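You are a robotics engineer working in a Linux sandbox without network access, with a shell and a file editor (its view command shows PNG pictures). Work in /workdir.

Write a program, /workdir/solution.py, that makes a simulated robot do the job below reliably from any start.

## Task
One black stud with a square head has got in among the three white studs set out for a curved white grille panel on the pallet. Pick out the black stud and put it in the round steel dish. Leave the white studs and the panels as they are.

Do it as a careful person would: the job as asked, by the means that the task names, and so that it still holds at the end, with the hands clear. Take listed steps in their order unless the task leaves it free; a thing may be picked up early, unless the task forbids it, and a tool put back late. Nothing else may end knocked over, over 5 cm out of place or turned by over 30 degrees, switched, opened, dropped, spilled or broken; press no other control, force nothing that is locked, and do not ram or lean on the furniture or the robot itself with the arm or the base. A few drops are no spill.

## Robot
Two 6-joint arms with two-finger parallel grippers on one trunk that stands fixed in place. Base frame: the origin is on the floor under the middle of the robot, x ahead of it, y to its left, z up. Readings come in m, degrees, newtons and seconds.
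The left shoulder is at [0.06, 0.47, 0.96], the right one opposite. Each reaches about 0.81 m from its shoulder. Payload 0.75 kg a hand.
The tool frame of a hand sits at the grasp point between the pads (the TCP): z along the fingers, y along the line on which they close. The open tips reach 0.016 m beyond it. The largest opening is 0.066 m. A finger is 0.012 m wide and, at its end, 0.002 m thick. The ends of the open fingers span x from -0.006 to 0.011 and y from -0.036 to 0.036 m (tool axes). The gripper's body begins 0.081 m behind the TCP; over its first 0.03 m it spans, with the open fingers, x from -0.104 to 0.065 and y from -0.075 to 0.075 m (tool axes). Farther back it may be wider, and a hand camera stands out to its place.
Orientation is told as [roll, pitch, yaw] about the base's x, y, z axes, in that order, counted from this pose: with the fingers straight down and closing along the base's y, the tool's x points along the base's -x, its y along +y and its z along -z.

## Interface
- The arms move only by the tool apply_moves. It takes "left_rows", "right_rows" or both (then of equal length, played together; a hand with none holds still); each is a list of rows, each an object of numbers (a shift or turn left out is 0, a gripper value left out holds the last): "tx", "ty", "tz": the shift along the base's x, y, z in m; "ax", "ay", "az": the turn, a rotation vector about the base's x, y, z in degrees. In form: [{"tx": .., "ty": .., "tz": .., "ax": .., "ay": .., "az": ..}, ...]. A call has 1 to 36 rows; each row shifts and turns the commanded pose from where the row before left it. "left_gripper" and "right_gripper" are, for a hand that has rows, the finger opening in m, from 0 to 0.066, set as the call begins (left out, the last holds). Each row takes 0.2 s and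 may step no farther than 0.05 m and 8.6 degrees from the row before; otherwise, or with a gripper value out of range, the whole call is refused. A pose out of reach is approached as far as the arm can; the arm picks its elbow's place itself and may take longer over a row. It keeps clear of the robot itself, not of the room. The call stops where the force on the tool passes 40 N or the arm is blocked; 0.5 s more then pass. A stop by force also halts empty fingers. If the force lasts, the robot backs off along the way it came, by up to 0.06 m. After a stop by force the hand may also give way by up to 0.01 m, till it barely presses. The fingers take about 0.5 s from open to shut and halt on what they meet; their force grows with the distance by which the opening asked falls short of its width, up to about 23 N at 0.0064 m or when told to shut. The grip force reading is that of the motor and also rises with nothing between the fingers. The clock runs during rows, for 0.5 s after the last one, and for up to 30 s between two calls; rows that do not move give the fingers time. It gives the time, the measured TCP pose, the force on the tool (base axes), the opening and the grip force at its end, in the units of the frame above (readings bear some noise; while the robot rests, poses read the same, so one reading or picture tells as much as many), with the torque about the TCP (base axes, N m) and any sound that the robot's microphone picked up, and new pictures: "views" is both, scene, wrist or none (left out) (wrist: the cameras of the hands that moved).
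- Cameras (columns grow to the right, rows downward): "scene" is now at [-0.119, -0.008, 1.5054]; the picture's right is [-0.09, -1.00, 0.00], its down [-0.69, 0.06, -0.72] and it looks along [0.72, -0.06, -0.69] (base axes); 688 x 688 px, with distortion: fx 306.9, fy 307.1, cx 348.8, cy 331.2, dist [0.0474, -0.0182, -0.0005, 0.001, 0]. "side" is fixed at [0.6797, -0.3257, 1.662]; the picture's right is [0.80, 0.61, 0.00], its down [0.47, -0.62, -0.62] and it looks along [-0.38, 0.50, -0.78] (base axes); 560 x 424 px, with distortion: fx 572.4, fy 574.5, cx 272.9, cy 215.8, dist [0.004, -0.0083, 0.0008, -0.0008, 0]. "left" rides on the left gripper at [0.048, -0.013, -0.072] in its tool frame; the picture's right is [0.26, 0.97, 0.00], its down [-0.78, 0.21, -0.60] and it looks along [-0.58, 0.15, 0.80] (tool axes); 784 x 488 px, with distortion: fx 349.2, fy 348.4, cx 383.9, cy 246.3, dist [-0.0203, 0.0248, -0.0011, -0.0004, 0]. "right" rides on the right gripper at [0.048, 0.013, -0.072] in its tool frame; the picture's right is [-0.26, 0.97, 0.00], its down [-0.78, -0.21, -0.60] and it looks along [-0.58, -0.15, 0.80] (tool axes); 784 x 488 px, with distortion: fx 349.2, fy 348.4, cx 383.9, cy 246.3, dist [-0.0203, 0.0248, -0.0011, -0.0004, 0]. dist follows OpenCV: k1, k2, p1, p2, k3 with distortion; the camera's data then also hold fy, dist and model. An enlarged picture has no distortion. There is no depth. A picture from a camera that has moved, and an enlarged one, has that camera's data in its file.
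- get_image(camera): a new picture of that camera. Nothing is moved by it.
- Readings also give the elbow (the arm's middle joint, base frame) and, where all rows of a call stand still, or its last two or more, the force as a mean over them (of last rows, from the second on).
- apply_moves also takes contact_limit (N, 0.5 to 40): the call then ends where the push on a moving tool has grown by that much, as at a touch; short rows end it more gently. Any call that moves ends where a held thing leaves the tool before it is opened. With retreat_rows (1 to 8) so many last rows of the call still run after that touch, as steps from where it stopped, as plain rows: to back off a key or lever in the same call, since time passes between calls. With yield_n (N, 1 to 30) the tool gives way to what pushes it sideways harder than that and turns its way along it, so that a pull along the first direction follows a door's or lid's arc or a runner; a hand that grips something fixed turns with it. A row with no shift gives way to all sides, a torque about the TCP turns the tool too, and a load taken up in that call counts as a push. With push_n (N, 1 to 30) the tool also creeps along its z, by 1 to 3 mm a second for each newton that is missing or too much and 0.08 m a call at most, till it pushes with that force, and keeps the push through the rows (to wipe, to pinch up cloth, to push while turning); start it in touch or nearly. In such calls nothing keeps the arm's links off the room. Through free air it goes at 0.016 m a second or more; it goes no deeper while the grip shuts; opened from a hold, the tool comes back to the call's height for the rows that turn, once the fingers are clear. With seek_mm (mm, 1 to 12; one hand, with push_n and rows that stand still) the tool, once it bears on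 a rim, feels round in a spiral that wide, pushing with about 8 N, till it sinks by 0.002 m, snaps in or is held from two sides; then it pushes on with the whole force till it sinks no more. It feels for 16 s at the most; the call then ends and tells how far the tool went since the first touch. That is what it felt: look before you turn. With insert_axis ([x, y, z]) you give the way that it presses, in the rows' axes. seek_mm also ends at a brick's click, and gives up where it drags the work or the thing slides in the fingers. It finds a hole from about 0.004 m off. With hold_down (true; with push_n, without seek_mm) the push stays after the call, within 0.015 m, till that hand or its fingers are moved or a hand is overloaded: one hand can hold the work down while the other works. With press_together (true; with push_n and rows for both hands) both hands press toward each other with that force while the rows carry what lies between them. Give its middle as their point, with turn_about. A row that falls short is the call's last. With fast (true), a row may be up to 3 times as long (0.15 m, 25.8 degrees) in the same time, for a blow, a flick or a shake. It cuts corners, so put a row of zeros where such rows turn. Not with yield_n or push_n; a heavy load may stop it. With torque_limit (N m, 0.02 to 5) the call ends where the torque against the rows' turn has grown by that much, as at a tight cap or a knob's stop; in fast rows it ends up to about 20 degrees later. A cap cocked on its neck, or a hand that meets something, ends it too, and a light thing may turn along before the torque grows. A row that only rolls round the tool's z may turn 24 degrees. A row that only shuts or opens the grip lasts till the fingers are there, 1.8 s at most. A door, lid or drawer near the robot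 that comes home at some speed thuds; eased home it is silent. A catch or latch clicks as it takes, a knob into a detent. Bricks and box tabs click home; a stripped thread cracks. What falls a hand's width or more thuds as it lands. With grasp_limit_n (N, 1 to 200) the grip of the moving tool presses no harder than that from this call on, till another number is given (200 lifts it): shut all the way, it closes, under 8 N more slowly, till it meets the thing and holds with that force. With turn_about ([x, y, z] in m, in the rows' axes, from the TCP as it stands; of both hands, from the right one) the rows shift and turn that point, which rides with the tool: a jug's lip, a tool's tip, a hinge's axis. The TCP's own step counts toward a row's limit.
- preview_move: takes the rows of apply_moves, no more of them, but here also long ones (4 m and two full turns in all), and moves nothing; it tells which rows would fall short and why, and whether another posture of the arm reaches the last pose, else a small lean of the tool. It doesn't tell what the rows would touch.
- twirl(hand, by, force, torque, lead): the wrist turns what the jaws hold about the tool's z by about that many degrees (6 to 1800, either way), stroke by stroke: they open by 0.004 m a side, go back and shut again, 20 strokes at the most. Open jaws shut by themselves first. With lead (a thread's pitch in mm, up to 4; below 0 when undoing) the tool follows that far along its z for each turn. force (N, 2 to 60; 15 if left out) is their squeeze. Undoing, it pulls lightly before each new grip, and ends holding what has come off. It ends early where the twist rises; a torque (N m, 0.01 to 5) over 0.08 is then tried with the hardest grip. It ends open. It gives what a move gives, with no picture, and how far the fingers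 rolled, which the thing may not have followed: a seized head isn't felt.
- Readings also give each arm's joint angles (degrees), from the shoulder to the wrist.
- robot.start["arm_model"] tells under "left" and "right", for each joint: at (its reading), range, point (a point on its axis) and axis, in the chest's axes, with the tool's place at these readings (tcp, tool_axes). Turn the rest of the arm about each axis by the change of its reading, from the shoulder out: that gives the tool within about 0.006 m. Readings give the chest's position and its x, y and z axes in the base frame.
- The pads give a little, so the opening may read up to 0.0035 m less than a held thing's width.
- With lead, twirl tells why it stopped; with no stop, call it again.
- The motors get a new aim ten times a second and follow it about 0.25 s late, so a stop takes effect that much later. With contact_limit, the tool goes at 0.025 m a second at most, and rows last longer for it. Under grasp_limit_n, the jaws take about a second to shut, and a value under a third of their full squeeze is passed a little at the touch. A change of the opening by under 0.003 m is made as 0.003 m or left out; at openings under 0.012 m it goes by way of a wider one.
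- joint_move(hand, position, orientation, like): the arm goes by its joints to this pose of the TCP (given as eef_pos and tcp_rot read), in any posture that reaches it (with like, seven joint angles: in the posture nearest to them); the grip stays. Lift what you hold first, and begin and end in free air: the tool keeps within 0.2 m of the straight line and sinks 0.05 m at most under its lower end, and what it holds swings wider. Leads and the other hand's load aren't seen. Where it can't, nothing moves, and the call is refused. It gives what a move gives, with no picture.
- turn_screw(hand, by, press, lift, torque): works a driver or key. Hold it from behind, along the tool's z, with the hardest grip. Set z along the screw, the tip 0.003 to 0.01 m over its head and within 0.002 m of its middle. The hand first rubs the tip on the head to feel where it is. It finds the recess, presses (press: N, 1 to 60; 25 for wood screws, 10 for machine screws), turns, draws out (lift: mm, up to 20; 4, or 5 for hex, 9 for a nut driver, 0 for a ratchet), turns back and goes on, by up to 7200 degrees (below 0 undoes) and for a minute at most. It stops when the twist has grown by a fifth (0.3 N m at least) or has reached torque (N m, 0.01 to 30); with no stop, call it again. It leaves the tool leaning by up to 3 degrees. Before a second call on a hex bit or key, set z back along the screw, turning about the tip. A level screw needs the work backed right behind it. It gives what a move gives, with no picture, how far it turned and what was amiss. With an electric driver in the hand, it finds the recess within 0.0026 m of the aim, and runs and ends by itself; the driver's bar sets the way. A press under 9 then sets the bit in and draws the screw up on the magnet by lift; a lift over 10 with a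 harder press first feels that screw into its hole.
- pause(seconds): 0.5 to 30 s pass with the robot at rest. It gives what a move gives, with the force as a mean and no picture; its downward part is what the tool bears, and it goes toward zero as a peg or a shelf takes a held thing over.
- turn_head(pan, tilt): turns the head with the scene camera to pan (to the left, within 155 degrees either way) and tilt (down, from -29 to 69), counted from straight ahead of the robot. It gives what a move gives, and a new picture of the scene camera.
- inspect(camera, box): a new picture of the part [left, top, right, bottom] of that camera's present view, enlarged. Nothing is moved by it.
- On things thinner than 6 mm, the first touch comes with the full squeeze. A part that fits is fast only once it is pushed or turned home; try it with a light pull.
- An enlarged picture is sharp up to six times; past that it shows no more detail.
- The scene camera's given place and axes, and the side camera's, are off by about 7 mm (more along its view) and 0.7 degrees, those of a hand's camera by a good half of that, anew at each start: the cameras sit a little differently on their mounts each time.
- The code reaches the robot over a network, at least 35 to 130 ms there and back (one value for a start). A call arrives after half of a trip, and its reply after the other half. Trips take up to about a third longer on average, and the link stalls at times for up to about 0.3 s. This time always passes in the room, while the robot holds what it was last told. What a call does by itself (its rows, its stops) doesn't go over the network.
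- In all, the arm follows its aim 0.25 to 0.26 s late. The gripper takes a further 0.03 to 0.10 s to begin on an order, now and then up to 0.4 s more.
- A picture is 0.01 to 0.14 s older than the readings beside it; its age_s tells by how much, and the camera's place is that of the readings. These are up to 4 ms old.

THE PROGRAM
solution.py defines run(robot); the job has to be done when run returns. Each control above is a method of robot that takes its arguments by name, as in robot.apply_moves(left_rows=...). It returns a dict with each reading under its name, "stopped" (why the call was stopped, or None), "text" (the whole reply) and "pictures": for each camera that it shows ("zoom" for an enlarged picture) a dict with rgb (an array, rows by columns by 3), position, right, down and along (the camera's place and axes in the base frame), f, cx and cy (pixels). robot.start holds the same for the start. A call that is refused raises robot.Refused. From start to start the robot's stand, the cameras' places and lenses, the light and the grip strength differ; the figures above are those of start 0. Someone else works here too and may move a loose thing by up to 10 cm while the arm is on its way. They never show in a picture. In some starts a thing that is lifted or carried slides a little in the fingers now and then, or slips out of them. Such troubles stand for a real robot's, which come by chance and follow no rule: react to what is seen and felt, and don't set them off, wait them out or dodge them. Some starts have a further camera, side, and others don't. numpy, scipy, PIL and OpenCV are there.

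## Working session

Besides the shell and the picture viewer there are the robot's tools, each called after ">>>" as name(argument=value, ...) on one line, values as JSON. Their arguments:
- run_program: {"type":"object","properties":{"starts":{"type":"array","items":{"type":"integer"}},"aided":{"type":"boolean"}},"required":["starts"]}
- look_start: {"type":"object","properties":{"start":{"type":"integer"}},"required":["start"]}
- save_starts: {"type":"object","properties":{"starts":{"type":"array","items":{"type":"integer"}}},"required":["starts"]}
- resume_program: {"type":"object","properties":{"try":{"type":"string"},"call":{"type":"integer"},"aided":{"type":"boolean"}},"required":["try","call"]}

Start 0 reads:
t: 0.0
left_eef_pos: [0.2754, 0.0932, 1.1483]
left_tcp_rot: [0.7, 0.3, 0.0]
left_contact_force: [1.1, -1.1, 0.2]
left_wrist_torque: [-0.04, -0.02, 0.0]
left_finger_gap: 0.066
left_finger_force: 0.1
left_joint angles: [60.3, 21.9, 0.0, 42.0, 0.0, 116.8, 60.2]
left_elbow: [0.1429, 0.325, 1.2161]
right_eef_pos: [0.2795, -0.0787, 1.1476]
right_tcp_rot: [-0.7, 0.4, 0.1]
right_contact_force: [0.8, 1.2, 0.5]
right_wrist_torque: [-0.02, -0.02, -0.03]
right_finger_gap: 0.066
right_finger_force: 0.0
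right_joint angles: [60.7, 27.2, 0.0, 33.3, 0.0, 120.3, 60.6]
right_elbow: [0.153, -0.3039, 1.1999]
chest position: [-0.0002, 0.0001, 0.96]
chest axes: [[1.0, 0.0, 0.0], [0.0, 1.0, 0.0], [0.0, 0.0, 1.0]]
head pan, tilt: [-5.1, 43.6]
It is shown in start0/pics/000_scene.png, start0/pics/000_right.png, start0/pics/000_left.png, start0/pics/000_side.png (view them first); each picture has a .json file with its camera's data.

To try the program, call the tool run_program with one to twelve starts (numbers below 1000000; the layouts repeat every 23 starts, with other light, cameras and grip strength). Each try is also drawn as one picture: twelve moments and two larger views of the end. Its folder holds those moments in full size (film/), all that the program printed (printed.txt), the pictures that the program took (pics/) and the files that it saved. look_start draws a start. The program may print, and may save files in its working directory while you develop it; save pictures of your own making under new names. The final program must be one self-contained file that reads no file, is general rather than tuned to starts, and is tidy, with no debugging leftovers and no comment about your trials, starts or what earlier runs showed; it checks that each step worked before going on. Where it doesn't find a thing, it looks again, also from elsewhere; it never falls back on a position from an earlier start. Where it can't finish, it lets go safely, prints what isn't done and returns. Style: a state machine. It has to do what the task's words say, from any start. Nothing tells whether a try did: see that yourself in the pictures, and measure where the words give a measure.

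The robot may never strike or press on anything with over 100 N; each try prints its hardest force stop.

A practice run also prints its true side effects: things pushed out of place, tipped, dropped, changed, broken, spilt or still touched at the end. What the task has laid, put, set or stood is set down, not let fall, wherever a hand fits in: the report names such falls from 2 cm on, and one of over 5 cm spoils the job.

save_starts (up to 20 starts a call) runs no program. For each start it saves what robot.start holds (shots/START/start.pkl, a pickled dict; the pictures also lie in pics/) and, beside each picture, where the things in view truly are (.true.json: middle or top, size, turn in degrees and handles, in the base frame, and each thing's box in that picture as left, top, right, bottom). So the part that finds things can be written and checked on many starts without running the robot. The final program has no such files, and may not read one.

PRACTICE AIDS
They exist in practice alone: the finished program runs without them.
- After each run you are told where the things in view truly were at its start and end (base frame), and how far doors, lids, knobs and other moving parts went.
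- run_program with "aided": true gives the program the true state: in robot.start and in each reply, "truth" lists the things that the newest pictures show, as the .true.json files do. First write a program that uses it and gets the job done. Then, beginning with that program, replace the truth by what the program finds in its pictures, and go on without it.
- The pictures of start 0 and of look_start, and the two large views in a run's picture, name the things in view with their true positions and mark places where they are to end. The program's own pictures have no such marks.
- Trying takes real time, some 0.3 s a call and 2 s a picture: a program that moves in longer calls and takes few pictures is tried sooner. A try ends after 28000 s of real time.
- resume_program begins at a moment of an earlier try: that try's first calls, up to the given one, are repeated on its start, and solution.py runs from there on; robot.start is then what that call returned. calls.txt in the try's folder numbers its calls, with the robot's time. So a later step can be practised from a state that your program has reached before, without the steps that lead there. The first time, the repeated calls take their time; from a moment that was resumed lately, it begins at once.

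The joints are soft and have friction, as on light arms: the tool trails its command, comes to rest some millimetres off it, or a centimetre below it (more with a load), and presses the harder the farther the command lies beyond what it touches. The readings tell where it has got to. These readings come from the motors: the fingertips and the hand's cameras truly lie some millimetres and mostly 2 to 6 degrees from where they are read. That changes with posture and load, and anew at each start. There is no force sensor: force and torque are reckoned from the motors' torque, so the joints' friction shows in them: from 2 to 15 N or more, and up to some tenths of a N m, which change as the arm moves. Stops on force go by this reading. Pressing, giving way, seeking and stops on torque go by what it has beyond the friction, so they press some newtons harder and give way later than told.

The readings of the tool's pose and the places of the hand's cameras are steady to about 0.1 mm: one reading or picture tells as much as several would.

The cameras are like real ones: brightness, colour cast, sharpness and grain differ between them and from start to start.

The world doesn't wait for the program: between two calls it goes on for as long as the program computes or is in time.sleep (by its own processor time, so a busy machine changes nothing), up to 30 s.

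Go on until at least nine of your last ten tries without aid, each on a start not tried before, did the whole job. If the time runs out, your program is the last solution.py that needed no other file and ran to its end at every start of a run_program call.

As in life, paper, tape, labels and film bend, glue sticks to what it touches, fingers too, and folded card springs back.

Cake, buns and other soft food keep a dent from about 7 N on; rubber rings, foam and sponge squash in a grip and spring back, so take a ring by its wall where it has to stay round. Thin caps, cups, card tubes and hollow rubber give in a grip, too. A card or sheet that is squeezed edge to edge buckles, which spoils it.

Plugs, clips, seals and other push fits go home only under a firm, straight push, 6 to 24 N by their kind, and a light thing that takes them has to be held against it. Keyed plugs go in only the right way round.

```bash
cd /workdir; ls -laR . | head -50; cat start0/pics/*.json; nproc; free -g; python3 -V; pip list 2>/dev/null
```

```text
.:
total 16
drwxr-xr-x  4 agent agent 4096 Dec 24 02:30 .
drwxr-xr-x 22 root  root  4096 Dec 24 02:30 ..
drwxr-xr-x  2 agent agent 4096 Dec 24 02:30 pics
drwxr-xr-x  3 agent agent 4096 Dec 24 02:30 start0

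./pics:
total 8
drwxr-xr-x 2 agent agent 4096 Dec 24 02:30 .
drwxr-xr-x 4 agent agent 4096 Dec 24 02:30 ..

./start0:
total 12
drwxr-xr-x 3 agent agent 4096 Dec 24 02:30 .
drwxr-xr-x 4 agent agent 4096 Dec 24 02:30 ..
drwxr-xr-x 2 agent agent 4096 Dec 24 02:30 pics

./start0/pics:
total 2132
drwxr-xr-x 2 agent agent   4096 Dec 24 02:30 .
drwxr-xr-x 3 agent agent   4096 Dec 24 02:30 ..
-rw-r--r-- 1 agent agent    275 Jan  1  1970 000_left.json
-rw-r--r-- 1 agent agent 488482 Jan  1  1970 000_left.png
-rw-r--r-- 1 agent agent    279 Jan  1  1970 000_right.json
-rw-r--r-- 1 agent agent 533497 Jan  1  1970 000_right.png
-rw-r--r-- 1 agent agent    276 Jan  1  1970 000_scene.json
-rw-r--r-- 1 agent agent 733642 Jan  1  1970 000_scene.png
-rw-r--r-- 1 agent agent    275 Jan  1  1970 000_side.json
-rw-r--r-- 1 agent agent 391752 Jan  1  1970 000_side.png
{"position": [0.2282, 0.0792, 1.221], "right": [-0.2558, 0.9666, 0.0129], "down": [0.7783, 0.198, 0.5958], "along": [0.5734, 0.1624, -0.803], "f": 349.2, "cx": 383.9, "cy": 246.3, "fy": 348.4, "dist": [-0.0203, 0.0248, -0.0011, -0.0004, 0], "model": "radial", "age_s": 0.111}{"position": [0.232, -0.0652, 1.2196], "right": [0.2547, 0.967, -0.0122], "down": [0.7795, -0.1978, 0.5943], "along": [0.5722, -0.1609, -0.8041], "f": 349.2, "cx": 383.9, "cy": 246.3, "fy": 348.4, "dist": [-0.0203, 0.0248, -0.0011, -0.0004, 0], "model": "radial", "age_s": 0.096}{"position": [-0.119, -0.008, 1.5054], "right": [-0.0895, -0.996, 0.0], "down": [-0.6868, 0.0617, -0.7243], "along": [0.7214, -0.0648, -0.6895], "f": 306.9, "cx": 348.8, "cy": 331.2, "fy": 307.1, "dist": [0.0474, -0.0182, -0.0005, 0.001, 0], "model": "radial", "age_s": 0.095}{"position": [0.6797, -0.3257, 1.662], "right": [0.7953, 0.6062, 0.0], "down": [0.4743, -0.6223, -0.6228], "along":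 [-0.3775, 0.4953, -0.7824], "f": 572.4, "cx": 272.9, "cy": 215.8, "fy": 574.5, "dist": [0.004, -0.0083, 0.0008, -0.0008, 0], "model": "radial", "age_s": 0.109}2
               total        used        free      shared  buff/cache   available
Mem:               3           0           3           0           0           3
Swap:              0           0           0
Python 3.13.15
```

View /workdir/start0/pics/000_scene.png

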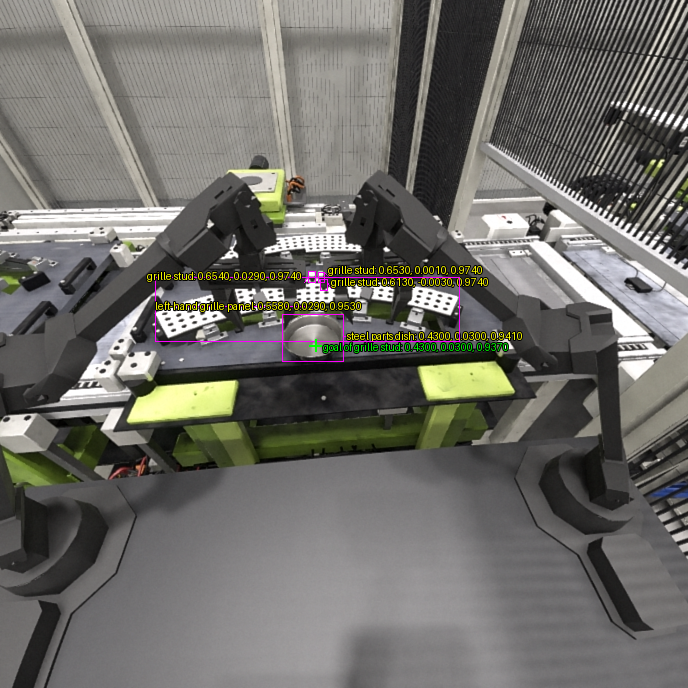

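View /workdir/start0/pics/000_right.png

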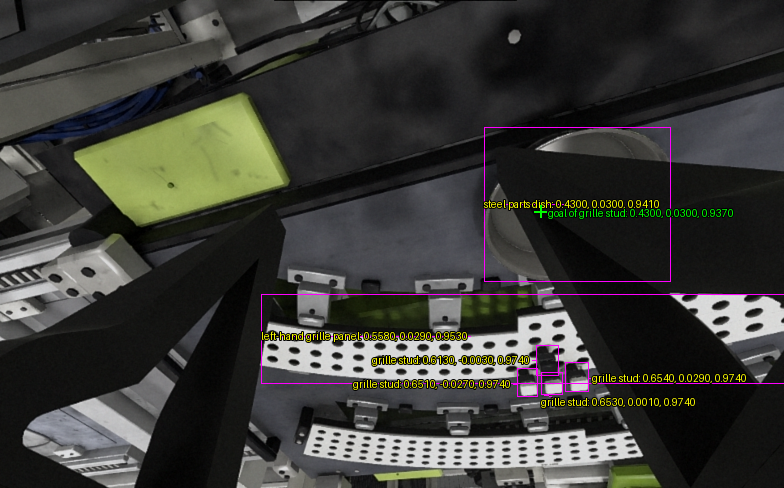

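View /workdir/start0/pics/000_left.png

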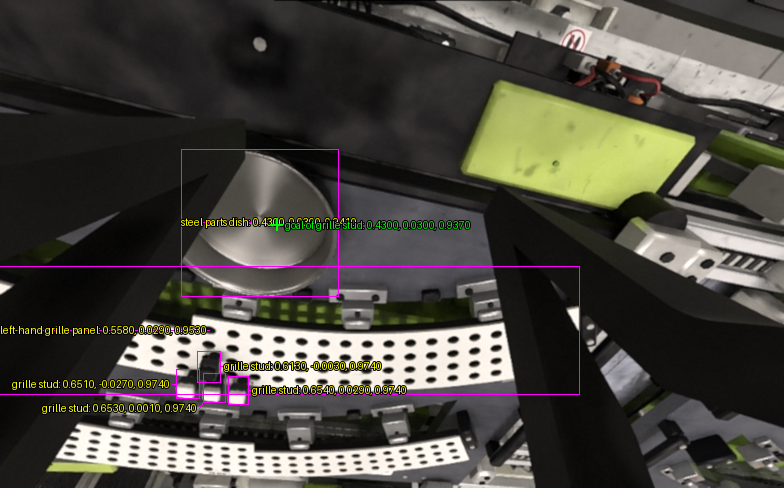

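View /workdir/start0/pics/000_side.png

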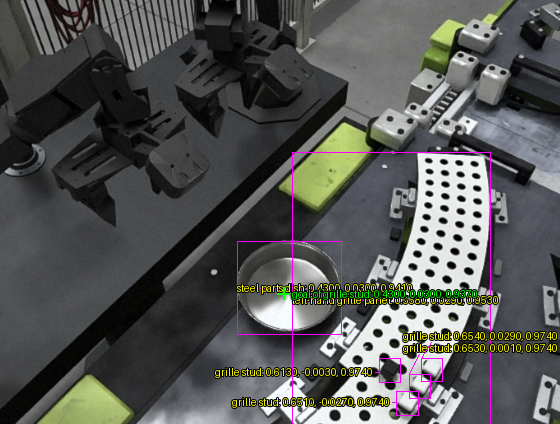

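>>> save_starts(starts=[0,1,2,3,4,5,6,7,8,9,10,11,12,13,14,15,16,17,18,19])

```text
shots/0: start.pkl, pics/000_scene.true.json, pics/000_right.true.json, pics/000_left.true.json, pics/000_side.true.json
shots/1: start.pkl, pics/000_scene.true.json, pics/000_right.true.json, pics/000_left.true.json, pics/000_side.true.json
shots/2: start.pkl, pics/000_scene.true.json, pics/000_right.true.json, pics/000_left.true.json, pics/000_side.true.json
shots/3: start.pkl, pics/000_scene.true.json, pics/000_right.true.json, pics/000_left.true.json, pics/000_side.true.json
shots/4: start.pkl, pics/000_scene.true.json, pics/000_right.true.json, pics/000_left.true.json, pics/000_side.true.json
shots/5: start.pkl, pics/000_scene.true.json, pics/000_right.true.json, pics/000_left.true.json, pics/000_side.true.json
shots/6: start.pkl, pics/000_scene.true.json, pics/000_right.true.json, pics/000_left.true.json, pics/000_side.true.json
shots/7: start.pkl, pics/000_scene.true.json, pics/000_right.true.json, pics/000_left.true.json, pics/000_side.true.json
shots/8: start.pkl, pics/000_scene.true.json, pics/000_right.true.json, pics/000_left.true.json, pics/000_side.true.json
shots/9: start.pkl, pics/000_scene.true.json, pics/000_right.true.json, pics/000_left.true.json, pics/000_side.true.json
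shots/10: start.pkl, pics/000_scene.true.json, pics/000_right.true.json, pics/000_left.true.json, pics/000_side.true.json
shots/11: start.pkl, pics/000_scene.true.json, pics/000_right.true.json, pics/000_left.true.json, pics/000_side.true.json
shots/12: start.pkl, pics/000_scene.true.json, pics/000_right.true.json, pics/000_left.true.json, pics/000_side.true.json
shots/13: start.pkl, pics/000_scene.true.json, pics/000_right.true.json, pics/000_left.true.json, pics/000_side.true.json
shots/14: start.pkl, pics/000_scene.true.json, pics/000_right.true.json, pics/000_left.true.json, pics/000_side.true.json
shots/15: start.pkl, pics/000_scene.true.json, pics/000_right.true.json, pics/000_left.true.json, pics/000_side.true.json
shots/16: start.pkl, pics/000_scene.true.json, pics/000_right.true.json, pics/000_left.true.json, pics/000_side.true.json
shots/17: start.pkl, pics/000_scene.true.json, pics/000_right.true.json, pics/000_left.true.json, pics/000_side.true.json
shots/18: start.pkl, pics/000_scene.true.json, pics/000_right.true.json, pics/000_left.true.json, pics/000_side.true.json
shots/19: start.pkl, pics/000_scene.true.json, pics/000_right.true.json, pics/000_left.true.json, pics/000_side.true.json
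```

```bash
cd /workdir; ls shots/0 shots/0/pics; cat shots/0/pics/*.true.json; python3 -c "
import pickle,numpy as np
d=pickle.load(open('shots/0/start.pkl','rb'))
for k,v in d.items():
    if k=='pictures':
        for c,p in v.items(): print(c,{a:(b.shape if a=='rgb' else b) for a,b in p.items()})
    else: print(k,repr(v))
import scipy,cv2,PIL;print(np.__version__,scipy.__version__,cv2.__version__,PIL.__version__)
"
```

```text
shots/0:
pics
start.pkl

shots/0/pics:
000_left.json
000_left.png
000_left.true.json
000_right.json
000_right.png
000_right.true.json
000_scene.json
000_scene.png
000_scene.true.json
000_side.json
000_side.png
000_side.true.json
{"time_s": 0.0, "things": [{"name": "grille stud", "centre": [0.613, -0.003, 0.974], "size": [0.019, 0.019, 0.029], "yaw": -90.0, "tilt": 0, "foot_top_z": [0.96, 0.989], "box": [197, 351, 220, 382]}, {"name": "steel parts dish", "centre": [0.43, 0.03, 0.941], "size": [0.15, 0.146, 0.042], "yaw": -90.0, "tilt": 0, "foot_top_z": [0.92, 0.962], "box": [181, 149, 338, 296]}, {"name": "left-hand grille panel", "centre": [0.558, 0.029, 0.953], "size": [0.815, 0.216, 0.014], "yaw": -90.0, "tilt": 0, "foot_top_z": [0.946, 0.96], "box": [-22, 266, 579, 394]}, {"name": "grille stud", "centre": [0.651, -0.027, 0.974], "size": [0.019, 0.019, 0.029], "yaw": -90.0, "tilt": 2, "foot_top_z": [0.96, 0.989], "box": [176, 369, 199, 398]}, {"name": "grille stud", "centre": [0.653, 0.001, 0.974], "size": [0.019, 0.019, 0.029], "yaw": -90.0, "tilt": 2, "foot_top_z": [0.96, 0.989], "box": [203, 373, 225, 402]}, {"name": "grille stud", "centre": [0.654, 0.029, 0.974], "size": [0.019, 0.019, 0.029], "yaw": -90.0, "tilt": 2, "foot_top_z": [0.96, 0.989], "box": [228, 376, 248, 404]}]}{"time_s": 0.0, "things": [{"name": "grille stud", "centre":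 [0.613, -0.003, 0.974], "size": [0.019, 0.019, 0.029], "yaw": -90.0, "tilt": 0, "foot_top_z": [0.96, 0.989], "box": [536, 345, 558, 375]}, {"name": "steel parts dish", "centre": [0.43, 0.03, 0.941], "size": [0.15, 0.146, 0.042], "yaw": -90.0, "tilt": 0, "foot_top_z": [0.92, 0.962], "box": [484, 127, 670, 281]}, {"name": "left-hand grille panel", "centre": [0.558, 0.029, 0.953], "size": [0.815, 0.216, 0.014], "yaw": -90.0, "tilt": 0, "foot_top_z": [0.946, 0.96], "box": [261, 294, 788, 383]}, {"name": "grille stud", "centre": [0.651, -0.027, 0.974], "size": [0.019, 0.019, 0.029], "yaw": -90.0, "tilt": 2, "foot_top_z": [0.96, 0.989], "box": [517, 368, 537, 396]}, {"name": "grille stud", "centre": [0.653, 0.001, 0.974], "size": [0.019, 0.019, 0.029], "yaw": -90.0, "tilt": 2, "foot_top_z": [0.96, 0.989], "box": [541, 372, 562, 394]}, {"name": "grille stud", "centre": [0.654, 0.029, 0.974], "size": [0.019, 0.019, 0.029], "yaw": -90.0, "tilt": 2, "foot_top_z": [0.96, 0.989], "box": [565, 362, 588, 391]}]}{"time_s": 0.0, "things": [{"name": "grille stud", "centre": [0.613, -0.003, 0.974], "size": [0.019, 0.019, 0.029], "yaw": -90.0, "tilt": 0, "foot_top_z": [0.96, 0.989], "box": [320, 279, 327, 290]}, {"name": "steel parts dish", "centre": [0.43, 0.03, 0.941], "size": [0.15, 0.146, 0.042], "yaw": -90.0, "tilt": 0, "foot_top_z": [0.92, 0.962], "box": [282, 314, 343, 361]}, {"name": "left-hand grille panel", "centre": [0.558, 0.029, 0.953], "size": [0.815, 0.216, 0.014], "yaw": -90.0, "tilt": 0, "foot_top_z": [0.946, 0.96], "box": [155, 277, 459, 341]}, {"name": "grille stud", "centre": [0.651, -0.027, 0.974], "size": [0.019, 0.019, 0.029], "yaw": -90.0, "tilt": 2, "foot_top_z": [0.96, 0.989]}, {"name": "grille stud", "centre": [0.653, 0.001, 0.974], "size": [0.019, 0.019, 0.029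], "yaw": -90.0, "tilt": 2, "foot_top_z": [0.96, 0.989], "box": [318, 272, 324, 282]}, {"name": "grille stud", "centre": [0.654, 0.029, 0.974], "size": [0.019, 0.019, 0.029], "yaw": -90.0, "tilt": 2, "foot_top_z": [0.96, 0.989], "box": [308, 271, 315, 282]}]}{"time_s": 0.0, "things": [{"name": "grille stud", "centre": [0.613, -0.003, 0.974], "size": [0.019, 0.019, 0.029], "yaw": -90.0, "tilt": 0, "foot_top_z": [0.96, 0.989], "box": [379, 358, 400, 382]}, {"name": "steel parts dish", "centre": [0.43, 0.03, 0.941], "size": [0.15, 0.146, 0.042], "yaw": -90.0, "tilt": 0, "foot_top_z": [0.92, 0.962], "box": [237, 241, 341, 334]}, {"name": "left-hand grille panel", "centre": [0.558, 0.029, 0.953], "size": [0.815, 0.216, 0.014], "yaw": -90.0, "tilt": 0, "foot_top_z": [0.946, 0.96], "box": [292, 152, 490, 434]}, {"name": "grille stud", "centre": [0.651, -0.027, 0.974], "size": [0.019, 0.019, 0.029], "yaw": -90.0, "tilt": 2, "foot_top_z": [0.96, 0.989], "box": [396, 391, 418, 415]}, {"name": "grille stud", "centre": [0.653, 0.001, 0.974], "size": [0.019, 0.019, 0.029], "yaw": -90.0, "tilt": 2, "foot_top_z": [0.96, 0.989], "box": [409, 374, 430, 398]}, {"name": "grille stud", "centre": [0.654, 0.029, 0.974], "size": [0.019, 0.019, 0.029], "yaw": -90.0, "tilt": 2, "foot_top_z": [0.96, 0.989], "box": [421, 358, 442, 381]}]}stopped None
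text 't: 0.0\nleft_eef_pos: [0.2754, 0.0932, 1.1483]\nleft_tcp_rot: [0.7, 0.3, 0.0]\nleft_contact_force: [1.1, -1.1, 0.2]\nleft_wrist_torque: [-0.04, -0.02, 0.0]\nleft_finger_gap: 0.066\nleft_finger_force: 0.1\nleft_joint angles: [60.3, 21.9, 0.0, 42.0, 0.0, 116.8, 60.2]\nleft_elbow: [0.1429, 0.325, 1.2161]\nright_eef_pos: [0.2795, -0.0787, 1.1476]\nright_tcp_rot: [-0.7, 0.4, 0.1]\nright_contact_force: [0.8, 1.2, 0.5]\nright_wrist_torque: [-0.02, -0.02, -0.03]\nright_finger_gap: 0.066\nright_finger_force: 0.0\nright_joint angles: [60.7, 27.2, 0.0, 33.3, 0.0, 120.3, 60.6]\nright_elbow: [0.153, -0.3039, 1.1999]\nchest position: [-0.0002, 0.0001, 0.96]\nchest axes: [[1.0, 0.0, 0.0], [0.0, 1.0, 0.0], [0.0, 0.0, 1.0]]\nhead pan, tilt: [-5.1, 43.6]'
t 0.0
left_eef_pos [0.2754, 0.0932, 1.1483]
left_tcp_rot [0.7, 0.3, 0.0]
left_contact_force [1.1, -1.1, 0.2]
left_wrist_torque [-0.04, -0.02, 0.0]
left_finger_gap 0.066
left_finger_force 0.1
left_joint angles [60.3, 21.9, 0.0, 42.0, 0.0, 116.8, 60.2]
left_elbow [0.1429, 0.325, 1.2161]
right_eef_pos [0.2795, -0.0787, 1.1476]
right_tcp_rot [-0.7, 0.4, 0.1]
right_contact_force [0.8, 1.2, 0.5]
right_wrist_torque [-0.02, -0.02, -0.03]
right_finger_gap 0.066
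right_finger_force 0.0
right_joint angles [60.7, 27.2, 0.0, 33.3, 0.0, 120.3, 60.6]
right_elbow [0.153, -0.3039, 1.1999]
chest position [-0.0002, 0.0001, 0.96]
chest axes [[1.0, 0.0, 0.0], [0.0, 1.0, 0.0], [0.0, 0.0, 1.0]]
head pan, tilt [-5.1, 43.6]
scene {'position': array([-0.119 , -0.008 ,  1.5054]), 'right': array([-0.0895, -0.996 ,  0.    ]), 'down': array([-0.6868,  0.0617, -0.7243]), 'along': array([ 0.7214, -0.0648, -0.6895]), 'f': 306.9, 'cx': 348.8, 'cy': 331.2, 'fy': 307.1, 'dist': array([ 0.0474, -0.0182, -0.0005,  0.001 ,  0.    ]), 'model': 'radial', 'age_s': 0.095, 'rgb': (688, 688, 3)}
right {'position': array([ 0.232 , -0.0652,  1.2196]), 'right': array([ 0.2547,  0.967 , -0.0122]), 'down': array([ 0.7795, -0.1978,  0.5943]), 'along': array([ 0.5722, -0.1609, -0.8041]), 'f': 349.2, 'cx': 383.9, 'cy': 246.3, 'fy': 348.4, 'dist': array([-0.0203,  0.0248, -0.0011, -0.0004,  0.    ]), 'model': 'radial', 'age_s': 0.096, 'rgb': (488, 784, 3)}
left {'position': array([0.2282, 0.0792, 1.221 ]), 'right': array([-0.2558,  0.9666,  0.0129]), 'down': array([0.7783, 0.198 , 0.5958]), 'along': array([ 0.5734,  0.1624, -0.803 ]), 'f': 349.2, 'cx': 383.9, 'cy': 246.3, 'fy': 348.4, 'dist': array([-0.0203,  0.0248, -0.0011, -0.0004,  0.    ]), 'model': 'radial', 'age_s': 0.111, 'rgb': (488, 784, 3)}
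side {'position': array([ 0.6797, -0.3257,  1.662 ]), 'right': array([0.7953, 0.6062, 0.    ]), 'down': array([ 0.4743, -0.6223, -0.6228]), 'along': array([-0.3775,  0.4953, -0.7824]), 'f': 572.4, 'cx': 272.9, 'cy': 215.8, 'fy': 574.5, 'dist': array([ 0.004 , -0.0083,  0.0008, -0.0008,  0.    ]), 'model': 'radial', 'age_s': 0.109, 'rgb': (424, 560, 3)}
arm_model {'left': {'at': [60.26, 21.9, 0.0, 42.01, -0.04, 116.82, 60.17], 'range': [[-175.0, 175.0], [-104.0, 70.0], [0.0, 0.0], [2.0, 178.0], [-175.0, 175.0], [-105.0, 126.0], [-175.0, 175.0]], 'point': [[0.06, 0.47, -0.048], [0.06, 0.47, 0.0], [0.06, 0.47, 0.0], [0.1429, 0.3249, 0.2561], [0.232, 0.1689, 0.3441], [0.2766, 0.0909, 0.388], [0.2759, 0.0921, 0.2833]], 'axis': [[0.0, 0.0, -1.0], [0.8683, 0.496, 0.0], [0.0, 0.0, 0.0], [0.8683, 0.496, 0.0], [-0.4455, 0.7799, -0.4397], [0.8682, 0.4963, 0.0007], [0.0058, -0.0115, 0.9999]], 'slides': [False, False, False, False, False, False, False], 'tcp': [0.2755, 0.0932, 0.1883], 'tool_axes': [[-1.0, 0.0005, 0.005], [0.0005, 0.9999, 0.0115], [-0.005, 0.0115, -0.9999]]}, 'right': {'at': [60.71, 27.21, 0.0, 33.31, 0.04, 120.28, 60.62], 'range': [[-175.0, 175.0], [-104.0, 70.0], [0.0, 0.0], [2.0, 178.0], [-175.0, 175.0], [-105.0, 126.0], [-175.0, 175.0]], 'point': [[0.06, -0.47, -0.0481], [0.06, -0.47, 0.0], [0.06, -0.47, 0.0], [0.153, -0.3042, 0.2396], [0.2382, -0.1523, 0.338], [0.2808, -0.0764, 0.3872], [0.28, -0.0777, 0.2825]], 'axis': [[0.0, 0.0, 1.0], [-0.8721, 0.4893, 0.0], [0.0, 0.0, 0.0], [-0.8721, 0.4893, 0.0], [0.4259, 0.7592, 0.4921], [-0.8723, 0.489, 0.0005], [-0.0073, -0.012, -0.9999]], 'slides': [False, False, False, False, False, False, False], 'tcp': [0.2794, -0.0788, 0.1875], 'tool_axes': [[-1.0, -0.001, 0.0066], [-0.0011, 0.9999, -0.012], [-0.0065, -0.012, -0.9999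]]}}
2.3.5 1.16.1 4.12.0 12.3.0
```

```bash
cd /workdir; cat > tr.py <<'E'
import json,glob,pickle,sys
for s in range(int(sys.argv[1]),int(sys.argv[2])):
    seen={}
    for f in sorted(glob.glob(f'shots/{s}/pics/*.true.json')):
        for t in json.load(open(f))['things']:
            seen[(t['name'],tuple(t['centre']))]=t
    d=pickle.load(open(f'shots/{s}/start.pkl','rb'))
    print(s,list(d['pictures']),d['head pan, tilt'],d['left_eef_pos'],d['right_eef_pos'],d['chest position'])
    for k,t in seen.items(): print('   ',t['name'],t['centre'],t['size'],t['yaw'],t['tilt'],t['foot_top_z'])
E
python3 tr.py 0 20
```

```text
0 ['scene', 'right', 'left', 'side'] [-5.1, 43.6] [0.2754, 0.0932, 1.1483] [0.2795, -0.0787, 1.1476] [-0.0002, 0.0001, 0.96]
    grille stud [0.613, -0.003, 0.974] [0.019, 0.019, 0.029] -90.0 0 [0.96, 0.989]
    steel parts dish [0.43, 0.03, 0.941] [0.15, 0.146, 0.042] -90.0 0 [0.92, 0.962]
    left-hand grille panel [0.558, 0.029, 0.953] [0.815, 0.216, 0.014] -90.0 0 [0.946, 0.96]
    grille stud [0.651, -0.027, 0.974] [0.019, 0.019, 0.029] -90.0 2 [0.96, 0.989]
    grille stud [0.653, 0.001, 0.974] [0.019, 0.019, 0.029] -90.0 2 [0.96, 0.989]
    grille stud [0.654, 0.029, 0.974] [0.019, 0.019, 0.029] -90.0 2 [0.96, 0.989]
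1 ['scene', 'right', 'left', 'side'] [16.4, 42.2] [0.2664, 0.1165, 1.1488] [0.2725, -0.1, 1.1477] [0.0001, -0.0002, 0.9599]
    grille stud [0.663, 0.047, 0.974] [0.019, 0.019, 0.029] -90.0 0 [0.96, 0.989]
    steel parts dish [0.48, 0.08, 0.941] [0.15, 0.146, 0.042] -90.0 0 [0.92, 0.962]
    left-hand grille panel [0.608, 0.079, 0.953] [0.815, 0.216, 0.014] -90.0 0 [0.946, 0.96]
2 ['scene', 'right', 'left', 'side'] [-7.3, 50.1] [0.2759, 0.0925, 1.1478] [0.2592, -0.1296, 1.1485] [0.0002, -0.0001, 0.96]
    grille stud [0.663, -0.003, 0.974] [0.019, 0.019, 0.029] -90.0 0 [0.96, 0.989]
    steel parts dish [0.48, 0.03, 0.941] [0.15, 0.146, 0.042] -90.0 0 [0.92, 0.962]
    left-hand grille panel [0.608, 0.029, 0.953] [0.815, 0.216, 0.014] -90.0 0 [0.946, 0.96]
3 ['scene', 'right', 'left', 'side'] [-8.6, 39.4] [0.2626, 0.1242, 1.1485] [0.2721, -0.1011, 1.1478] [-0.0, -0.0001, 0.9599]
    grille stud [0.613, -0.003, 0.974] [0.019, 0.019, 0.029] -90.0 0 [0.96, 0.989]
    steel parts dish [0.43, 0.03, 0.941] [0.15, 0.146, 0.042] -90.0 0 [0.92, 0.962]
    left-hand grille panel [0.558, 0.029, 0.953] [0.815, 0.216, 0.014] -90.0 0 [0.946, 0.96]
    grille stud [0.651, -0.027, 0.974] [0.019, 0.019, 0.029] -90.0 2 [0.96, 0.989]
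    grille stud [0.653, 0.001, 0.974] [0.019, 0.019, 0.029] -90.0 2 [0.96, 0.989]
    grille stud [0.654, 0.029, 0.974] [0.019, 0.019, 0.029] -90.0 2 [0.96, 0.989]
4 ['scene', 'right', 'left', 'side'] [20.1, 43.4] [0.2927, 0.2001, 1.149] [0.2796, -0.0779, 1.148] [0.0, -0.0001, 0.96]
    grille stud [0.663, 0.047, 0.974] [0.019, 0.019, 0.029] -90.0 0 [0.96, 0.989]
    steel parts dish [0.48, 0.08, 0.941] [0.15, 0.146, 0.042] -90.0 0 [0.92, 0.962]
    left-hand grille panel [0.608, 0.079, 0.953] [0.815, 0.216, 0.014] -90.0 0 [0.946, 0.96]
5 ['scene', 'right', 'left', 'side'] [12.4, 48.1] [0.2743, 0.0948, 1.1487] [0.2638, -0.121, 1.1488] [0.0, 0.0001, 0.9599]
    grille stud [0.663, -0.003, 0.974] [0.019, 0.019, 0.029] -90.0 0 [0.96, 0.989]
    steel parts dish [0.48, 0.03, 0.941] [0.15, 0.146, 0.042] -90.0 0 [0.92, 0.962]
    left-hand grille panel [0.608, 0.029, 0.953] [0.815, 0.216, 0.014] -90.0 0 [0.946, 0.96]
6 ['scene', 'right', 'left', 'side'] [2.4, 38.8] [0.2684, 0.1114, 1.1478] [0.2666, -0.115, 1.1489] [-0.0001, -0.0001, 0.96]
    grille stud [0.613, -0.003, 0.974] [0.019, 0.019, 0.029] -90.0 0 [0.96, 0.989]
    steel parts dish [0.43, 0.03, 0.941] [0.15, 0.146, 0.042] -90.0 0 [0.92, 0.962]
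    left-hand grille panel [0.558, 0.029, 0.953] [0.815, 0.216, 0.014] -90.0 0 [0.946, 0.96]
    grille stud [0.654, 0.029, 0.974] [0.019, 0.019, 0.029] -90.0 2 [0.96, 0.989]
    grille stud [0.651, -0.027, 0.974] [0.019, 0.019, 0.029] -90.0 2 [0.96, 0.989]
    grille stud [0.653, 0.001, 0.974] [0.019, 0.019, 0.029] -90.0 2 [0.96, 0.989]
7 ['scene', 'right', 'left', 'side'] [13.9, 44.6] [0.2988, 0.1905, 1.1488] [0.3002, -0.4697, 1.1584] [0.0002, 0.0002, 0.9599]
    grille stud [0.663, 0.047, 0.974] [0.019, 0.019, 0.029] -90.0 0 [0.96, 0.989]
    steel parts dish [0.48, 0.08, 0.941] [0.15, 0.146, 0.042] -90.0 0 [0.92, 0.962]
    left-hand grille panel [0.608, 0.079, 0.953] [0.815, 0.216, 0.014] -90.0 0 [0.946, 0.96]
8 ['scene', 'right', 'left', 'side'] [-2.7, 42.0] [0.3091, 0.1738, 1.1486] [0.2688, -0.1094, 1.1479] [-0.0, -0.0001, 0.96]
    grille stud [0.663, -0.003, 0.974] [0.019, 0.019, 0.029] -90.0 0 [0.96, 0.989]
    steel parts dish [0.48, 0.03, 0.941] [0.15, 0.146, 0.042] -90.0 0 [0.92, 0.962]
    left-hand grille panel [0.608, 0.029, 0.953] [0.815, 0.216, 0.014] -90.0 0 [0.946, 0.96]
9 ['scene', 'right', 'left', 'side'] [5.1, 37.3] [0.2594, 0.1307, 1.1478] [0.2607, -0.1267, 1.1484] [-0.0001, -0.0001, 0.96]
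    grille stud [0.613, -0.003, 0.974] [0.019, 0.019, 0.029] -90.0 0 [0.96, 0.989]
    steel parts dish [0.43, 0.03, 0.941] [0.15, 0.146, 0.042] -90.0 0 [0.92, 0.962]
    left-hand grille panel [0.558, 0.029, 0.953] [0.815, 0.216, 0.014] -90.0 0 [0.946, 0.96]
    grille stud [0.654, 0.029, 0.974] [0.019, 0.019, 0.029] -90.0 2 [0.96, 0.989]
    grille stud [0.651, -0.027, 0.974] [0.019, 0.019, 0.029] -90.0 2 [0.96, 0.989]
    grille stud [0.653, 0.001, 0.974] [0.019, 0.019, 0.029] -90.0 2 [0.96, 0.989]
10 ['scene', 'right', 'left', 'side'] [14.6, 47.2] [0.2664, 0.1161, 1.1484] [0.2693, -0.1079, 1.1485] [0.0001, 0.0001, 0.9601]
    grille stud [0.663, 0.047, 0.974] [0.019, 0.019, 0.029] -90.0 0 [0.96, 0.989]
    steel parts dish [0.48, 0.08, 0.941] [0.15, 0.146, 0.042] -90.0 0 [0.92, 0.962]
    left-hand grille panel [0.608, 0.079, 0.953] [0.815, 0.216, 0.014] -90.0 0 [0.946, 0.96]
11 ['scene', 'right', 'left', 'side'] [-9.4, 48.0] [0.2742, 0.0966, 1.1481] [0.2726, -0.099, 1.1476] [0.0001, 0.0002, 0.9601]
    grille stud [0.663, -0.003, 0.974] [0.019, 0.019, 0.029] -90.0 0 [0.96, 0.989]
    steel parts dish [0.48, 0.03, 0.941] [0.15, 0.146, 0.042] -90.0 0 [0.92, 0.962]
    left-hand grille panel [0.608, 0.029, 0.953] [0.815, 0.216, 0.014] -90.0 0 [0.946, 0.96]
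12 ['scene', 'right', 'left', 'side'] [5.5, 47.6] [0.2599, 0.1293, 1.1484] [0.277, -0.0867, 1.1478] [-0.0001, -0.0, 0.9599]
    grille stud [0.613, -0.003, 0.974] [0.019, 0.019, 0.029] -90.0 0 [0.96, 0.989]
    steel parts dish [0.43, 0.03, 0.941] [0.15, 0.146, 0.042] -90.0 0 [0.92, 0.962]
    left-hand grille panel [0.558, 0.029, 0.953] [0.815, 0.216, 0.014] -90.0 0 [0.946, 0.96]
    grille stud [0.651, -0.027, 0.974] [0.019, 0.019, 0.029] -90.0 2 [0.96, 0.989]
    grille stud [0.653, 0.001, 0.974] [0.019, 0.019, 0.029] -90.0 2 [0.96, 0.989]
    grille stud [0.654, 0.029, 0.974] [0.019, 0.019, 0.029] -90.0 2 [0.96, 0.989]
13 ['scene', 'right', 'left', 'side'] [-2.8, 33.0] [0.2544, 0.1404, 1.1698] [0.2815, -0.0712, 1.1476] [-0.0, 0.0, 0.96]
    grille stud [0.663, 0.047, 0.974] [0.019, 0.019, 0.029] -90.0 0 [0.96, 0.989]
    steel parts dish [0.48, 0.08, 0.941] [0.15, 0.146, 0.042] -90.0 0 [0.92, 0.962]
    left-hand grille panel [0.608, 0.079, 0.953] [0.815, 0.216, 0.014] -90.0 0 [0.946, 0.96]
14 ['scene', 'right', 'left', 'side'] [-1.4, 36.5] [0.2703, 0.1066, 1.1477] [0.2621, -0.1248, 1.1483] [-0.0, 0.0001, 0.9602]
    grille stud [0.663, -0.003, 0.974] [0.019, 0.019, 0.029] -90.0 0 [0.96, 0.989]
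    steel parts dish [0.48, 0.03, 0.941] [0.15, 0.146, 0.042] -90.0 0 [0.92, 0.962]
    left-hand grille panel [0.608, 0.029, 0.953] [0.815, 0.216, 0.014] -90.0 0 [0.946, 0.96]
15 ['scene', 'right', 'left', 'side'] [2.9, 46.5] [0.2652, 0.1183, 1.1485] [0.2597, -0.1299, 1.1693] [0.0, 0.0001, 0.9599]
    grille stud [0.613, -0.003, 0.974] [0.019, 0.019, 0.029] -90.0 0 [0.96, 0.989]
    steel parts dish [0.43, 0.03, 0.941] [0.15, 0.146, 0.042] -90.0 0 [0.92, 0.962]
    left-hand grille panel [0.558, 0.029, 0.953] [0.815, 0.216, 0.014] -90.0 0 [0.946, 0.96]
    grille stud [0.654, 0.029, 0.974] [0.019, 0.019, 0.029] -90.0 2 [0.96, 0.989]
    grille stud [0.653, 0.001, 0.974] [0.019, 0.019, 0.029] -90.0 2 [0.96, 0.989]
    grille stud [0.651, -0.027, 0.974] [0.019, 0.019, 0.029] -90.0 2 [0.96, 0.989]
16 ['scene', 'right', 'left', 'side'] [-0.3, 48.9] [0.3069, 0.1781, 1.1487] [0.2737, -0.0969, 1.1474] [-0.0, 0.0002, 0.96]
    grille stud [0.663, 0.047, 0.974] [0.019, 0.019, 0.029] -90.0 0 [0.96, 0.989]
    steel parts dish [0.48, 0.08, 0.941] [0.15, 0.146, 0.042] -90.0 0 [0.92, 0.962]
    left-hand grille panel [0.608, 0.079, 0.953] [0.815, 0.216, 0.014] -90.0 0 [0.946, 0.96]
    grille stud [0.704, 0.079, 0.974] [0.019, 0.019, 0.029] -90.0 2 [0.96, 0.989]
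17 ['scene', 'right', 'left', 'side'] [-12.8, 46.5] [0.2721, 0.1025, 1.1478] [0.2713, -0.1033, 1.1478] [-0.0001, -0.0, 0.96]
    grille stud [0.663, -0.003, 0.974] [0.019, 0.019, 0.029] -90.0 0 [0.96, 0.989]
    steel parts dish [0.48, 0.03, 0.941] [0.15, 0.146, 0.042] -90.0 0 [0.92, 0.962]
    left-hand grille panel [0.608, 0.029, 0.953] [0.815, 0.216, 0.014] -90.0 0 [0.946, 0.96]
18 ['scene', 'right', 'left', 'side'] [6.7, 49.5] [0.3082, 0.1754, 1.1487] [0.2617, -0.1245, 1.1485] [-0.0, 0.0, 0.9599]
    grille stud [0.663, -0.003, 0.974] [0.019, 0.019, 0.029] -90.0 0 [0.96, 0.989]
    steel parts dish [0.48, 0.03, 0.941] [0.15, 0.146, 0.042] -90.0 0 [0.92, 0.962]
    left-hand grille panel [0.608, 0.029, 0.953] [0.815, 0.216, 0.014] -90.0 0 [0.946, 0.96]
19 ['scene', 'right', 'left', 'side'] [11.4, 41.3] [0.2708, 0.1045, 1.1478] [0.2603, -0.129, 1.1488] [0.0001, 0.0001, 0.9599]
    grille stud [0.663, -0.003, 0.974] [0.019, 0.019, 0.029] -90.0 0 [0.96, 0.989]
    steel parts dish [0.48, 0.03, 0.941] [0.15, 0.146, 0.042] -90.0 0 [0.92, 0.962]
    left-hand grille panel [0.608, 0.029, 0.953] [0.815, 0.216, 0.014] -90.0 0 [0.946, 0.96]
```

>>> save_starts(starts=[20,21,22,23,24,25,26,27,28,29,30,31,32,33,34,35,36,37,38,39])

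```text
shots/20: start.pkl, pics/000_scene.true.json, pics/000_right.true.json, pics/000_left.true.json, pics/000_side.true.json
shots/21: start.pkl, pics/000_scene.true.json, pics/000_right.true.json, pics/000_left.true.json, pics/000_side.true.json
shots/22: start.pkl, pics/000_scene.true.json, pics/000_right.true.json, pics/000_left.true.json, pics/000_side.true.json
shots/23: start.pkl, pics/000_scene.true.json, pics/000_right.true.json, pics/000_left.true.json, pics/000_side.true.json
shots/24: start.pkl, pics/000_scene.true.json, pics/000_right.true.json, pics/000_left.true.json, pics/000_side.true.json
shots/25: start.pkl, pics/000_scene.true.json, pics/000_right.true.json, pics/000_left.true.json, pics/000_side.true.json
shots/26: start.pkl, pics/000_scene.true.json, pics/000_right.true.json, pics/000_left.true.json, pics/000_side.true.json
shots/27: start.pkl, pics/000_scene.true.json, pics/000_right.true.json, pics/000_left.true.json, pics/000_side.true.json
shots/28: start.pkl, pics/000_scene.true.json, pics/000_right.true.json, pics/000_left.true.json, pics/000_side.true.json
shots/29: start.pkl, pics/000_scene.true.json, pics/000_right.true.json, pics/000_left.true.json, pics/000_side.true.json
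shots/30: start.pkl, pics/000_scene.true.json, pics/000_right.true.json, pics/000_left.true.json, pics/000_side.true.json
shots/31: start.pkl, pics/000_scene.true.json, pics/000_right.true.json, pics/000_left.true.json, pics/000_side.true.json
shots/32: start.pkl, pics/000_scene.true.json, pics/000_right.true.json, pics/000_left.true.json, pics/000_side.true.json
shots/33: start.pkl, pics/000_scene.true.json, pics/000_right.true.json, pics/000_left.true.json, pics/000_side.true.json
shots/34: start.pkl, pics/000_scene.true.json, pics/000_right.true.json, pics/000_left.true.json, pics/000_side.true.json
shots/35: start.pkl, pics/000_scene.true.json, pics/000_right.true.json, pics/000_left.true.json, pics/000_side.true.json
shots/36: start.pkl, pics/000_scene.true.json, pics/000_right.true.json, pics/000_left.true.json, pics/000_side.true.json
shots/37: start.pkl, pics/000_scene.true.json, pics/000_right.true.json, pics/000_left.true.json, pics/000_side.true.json
shots/38: start.pkl, pics/000_scene.true.json, pics/000_right.true.json, pics/000_left.true.json, pics/000_side.true.json
shots/39: start.pkl, pics/000_scene.true.json, pics/000_right.true.json, pics/000_left.true.json, pics/000_side.true.json
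```

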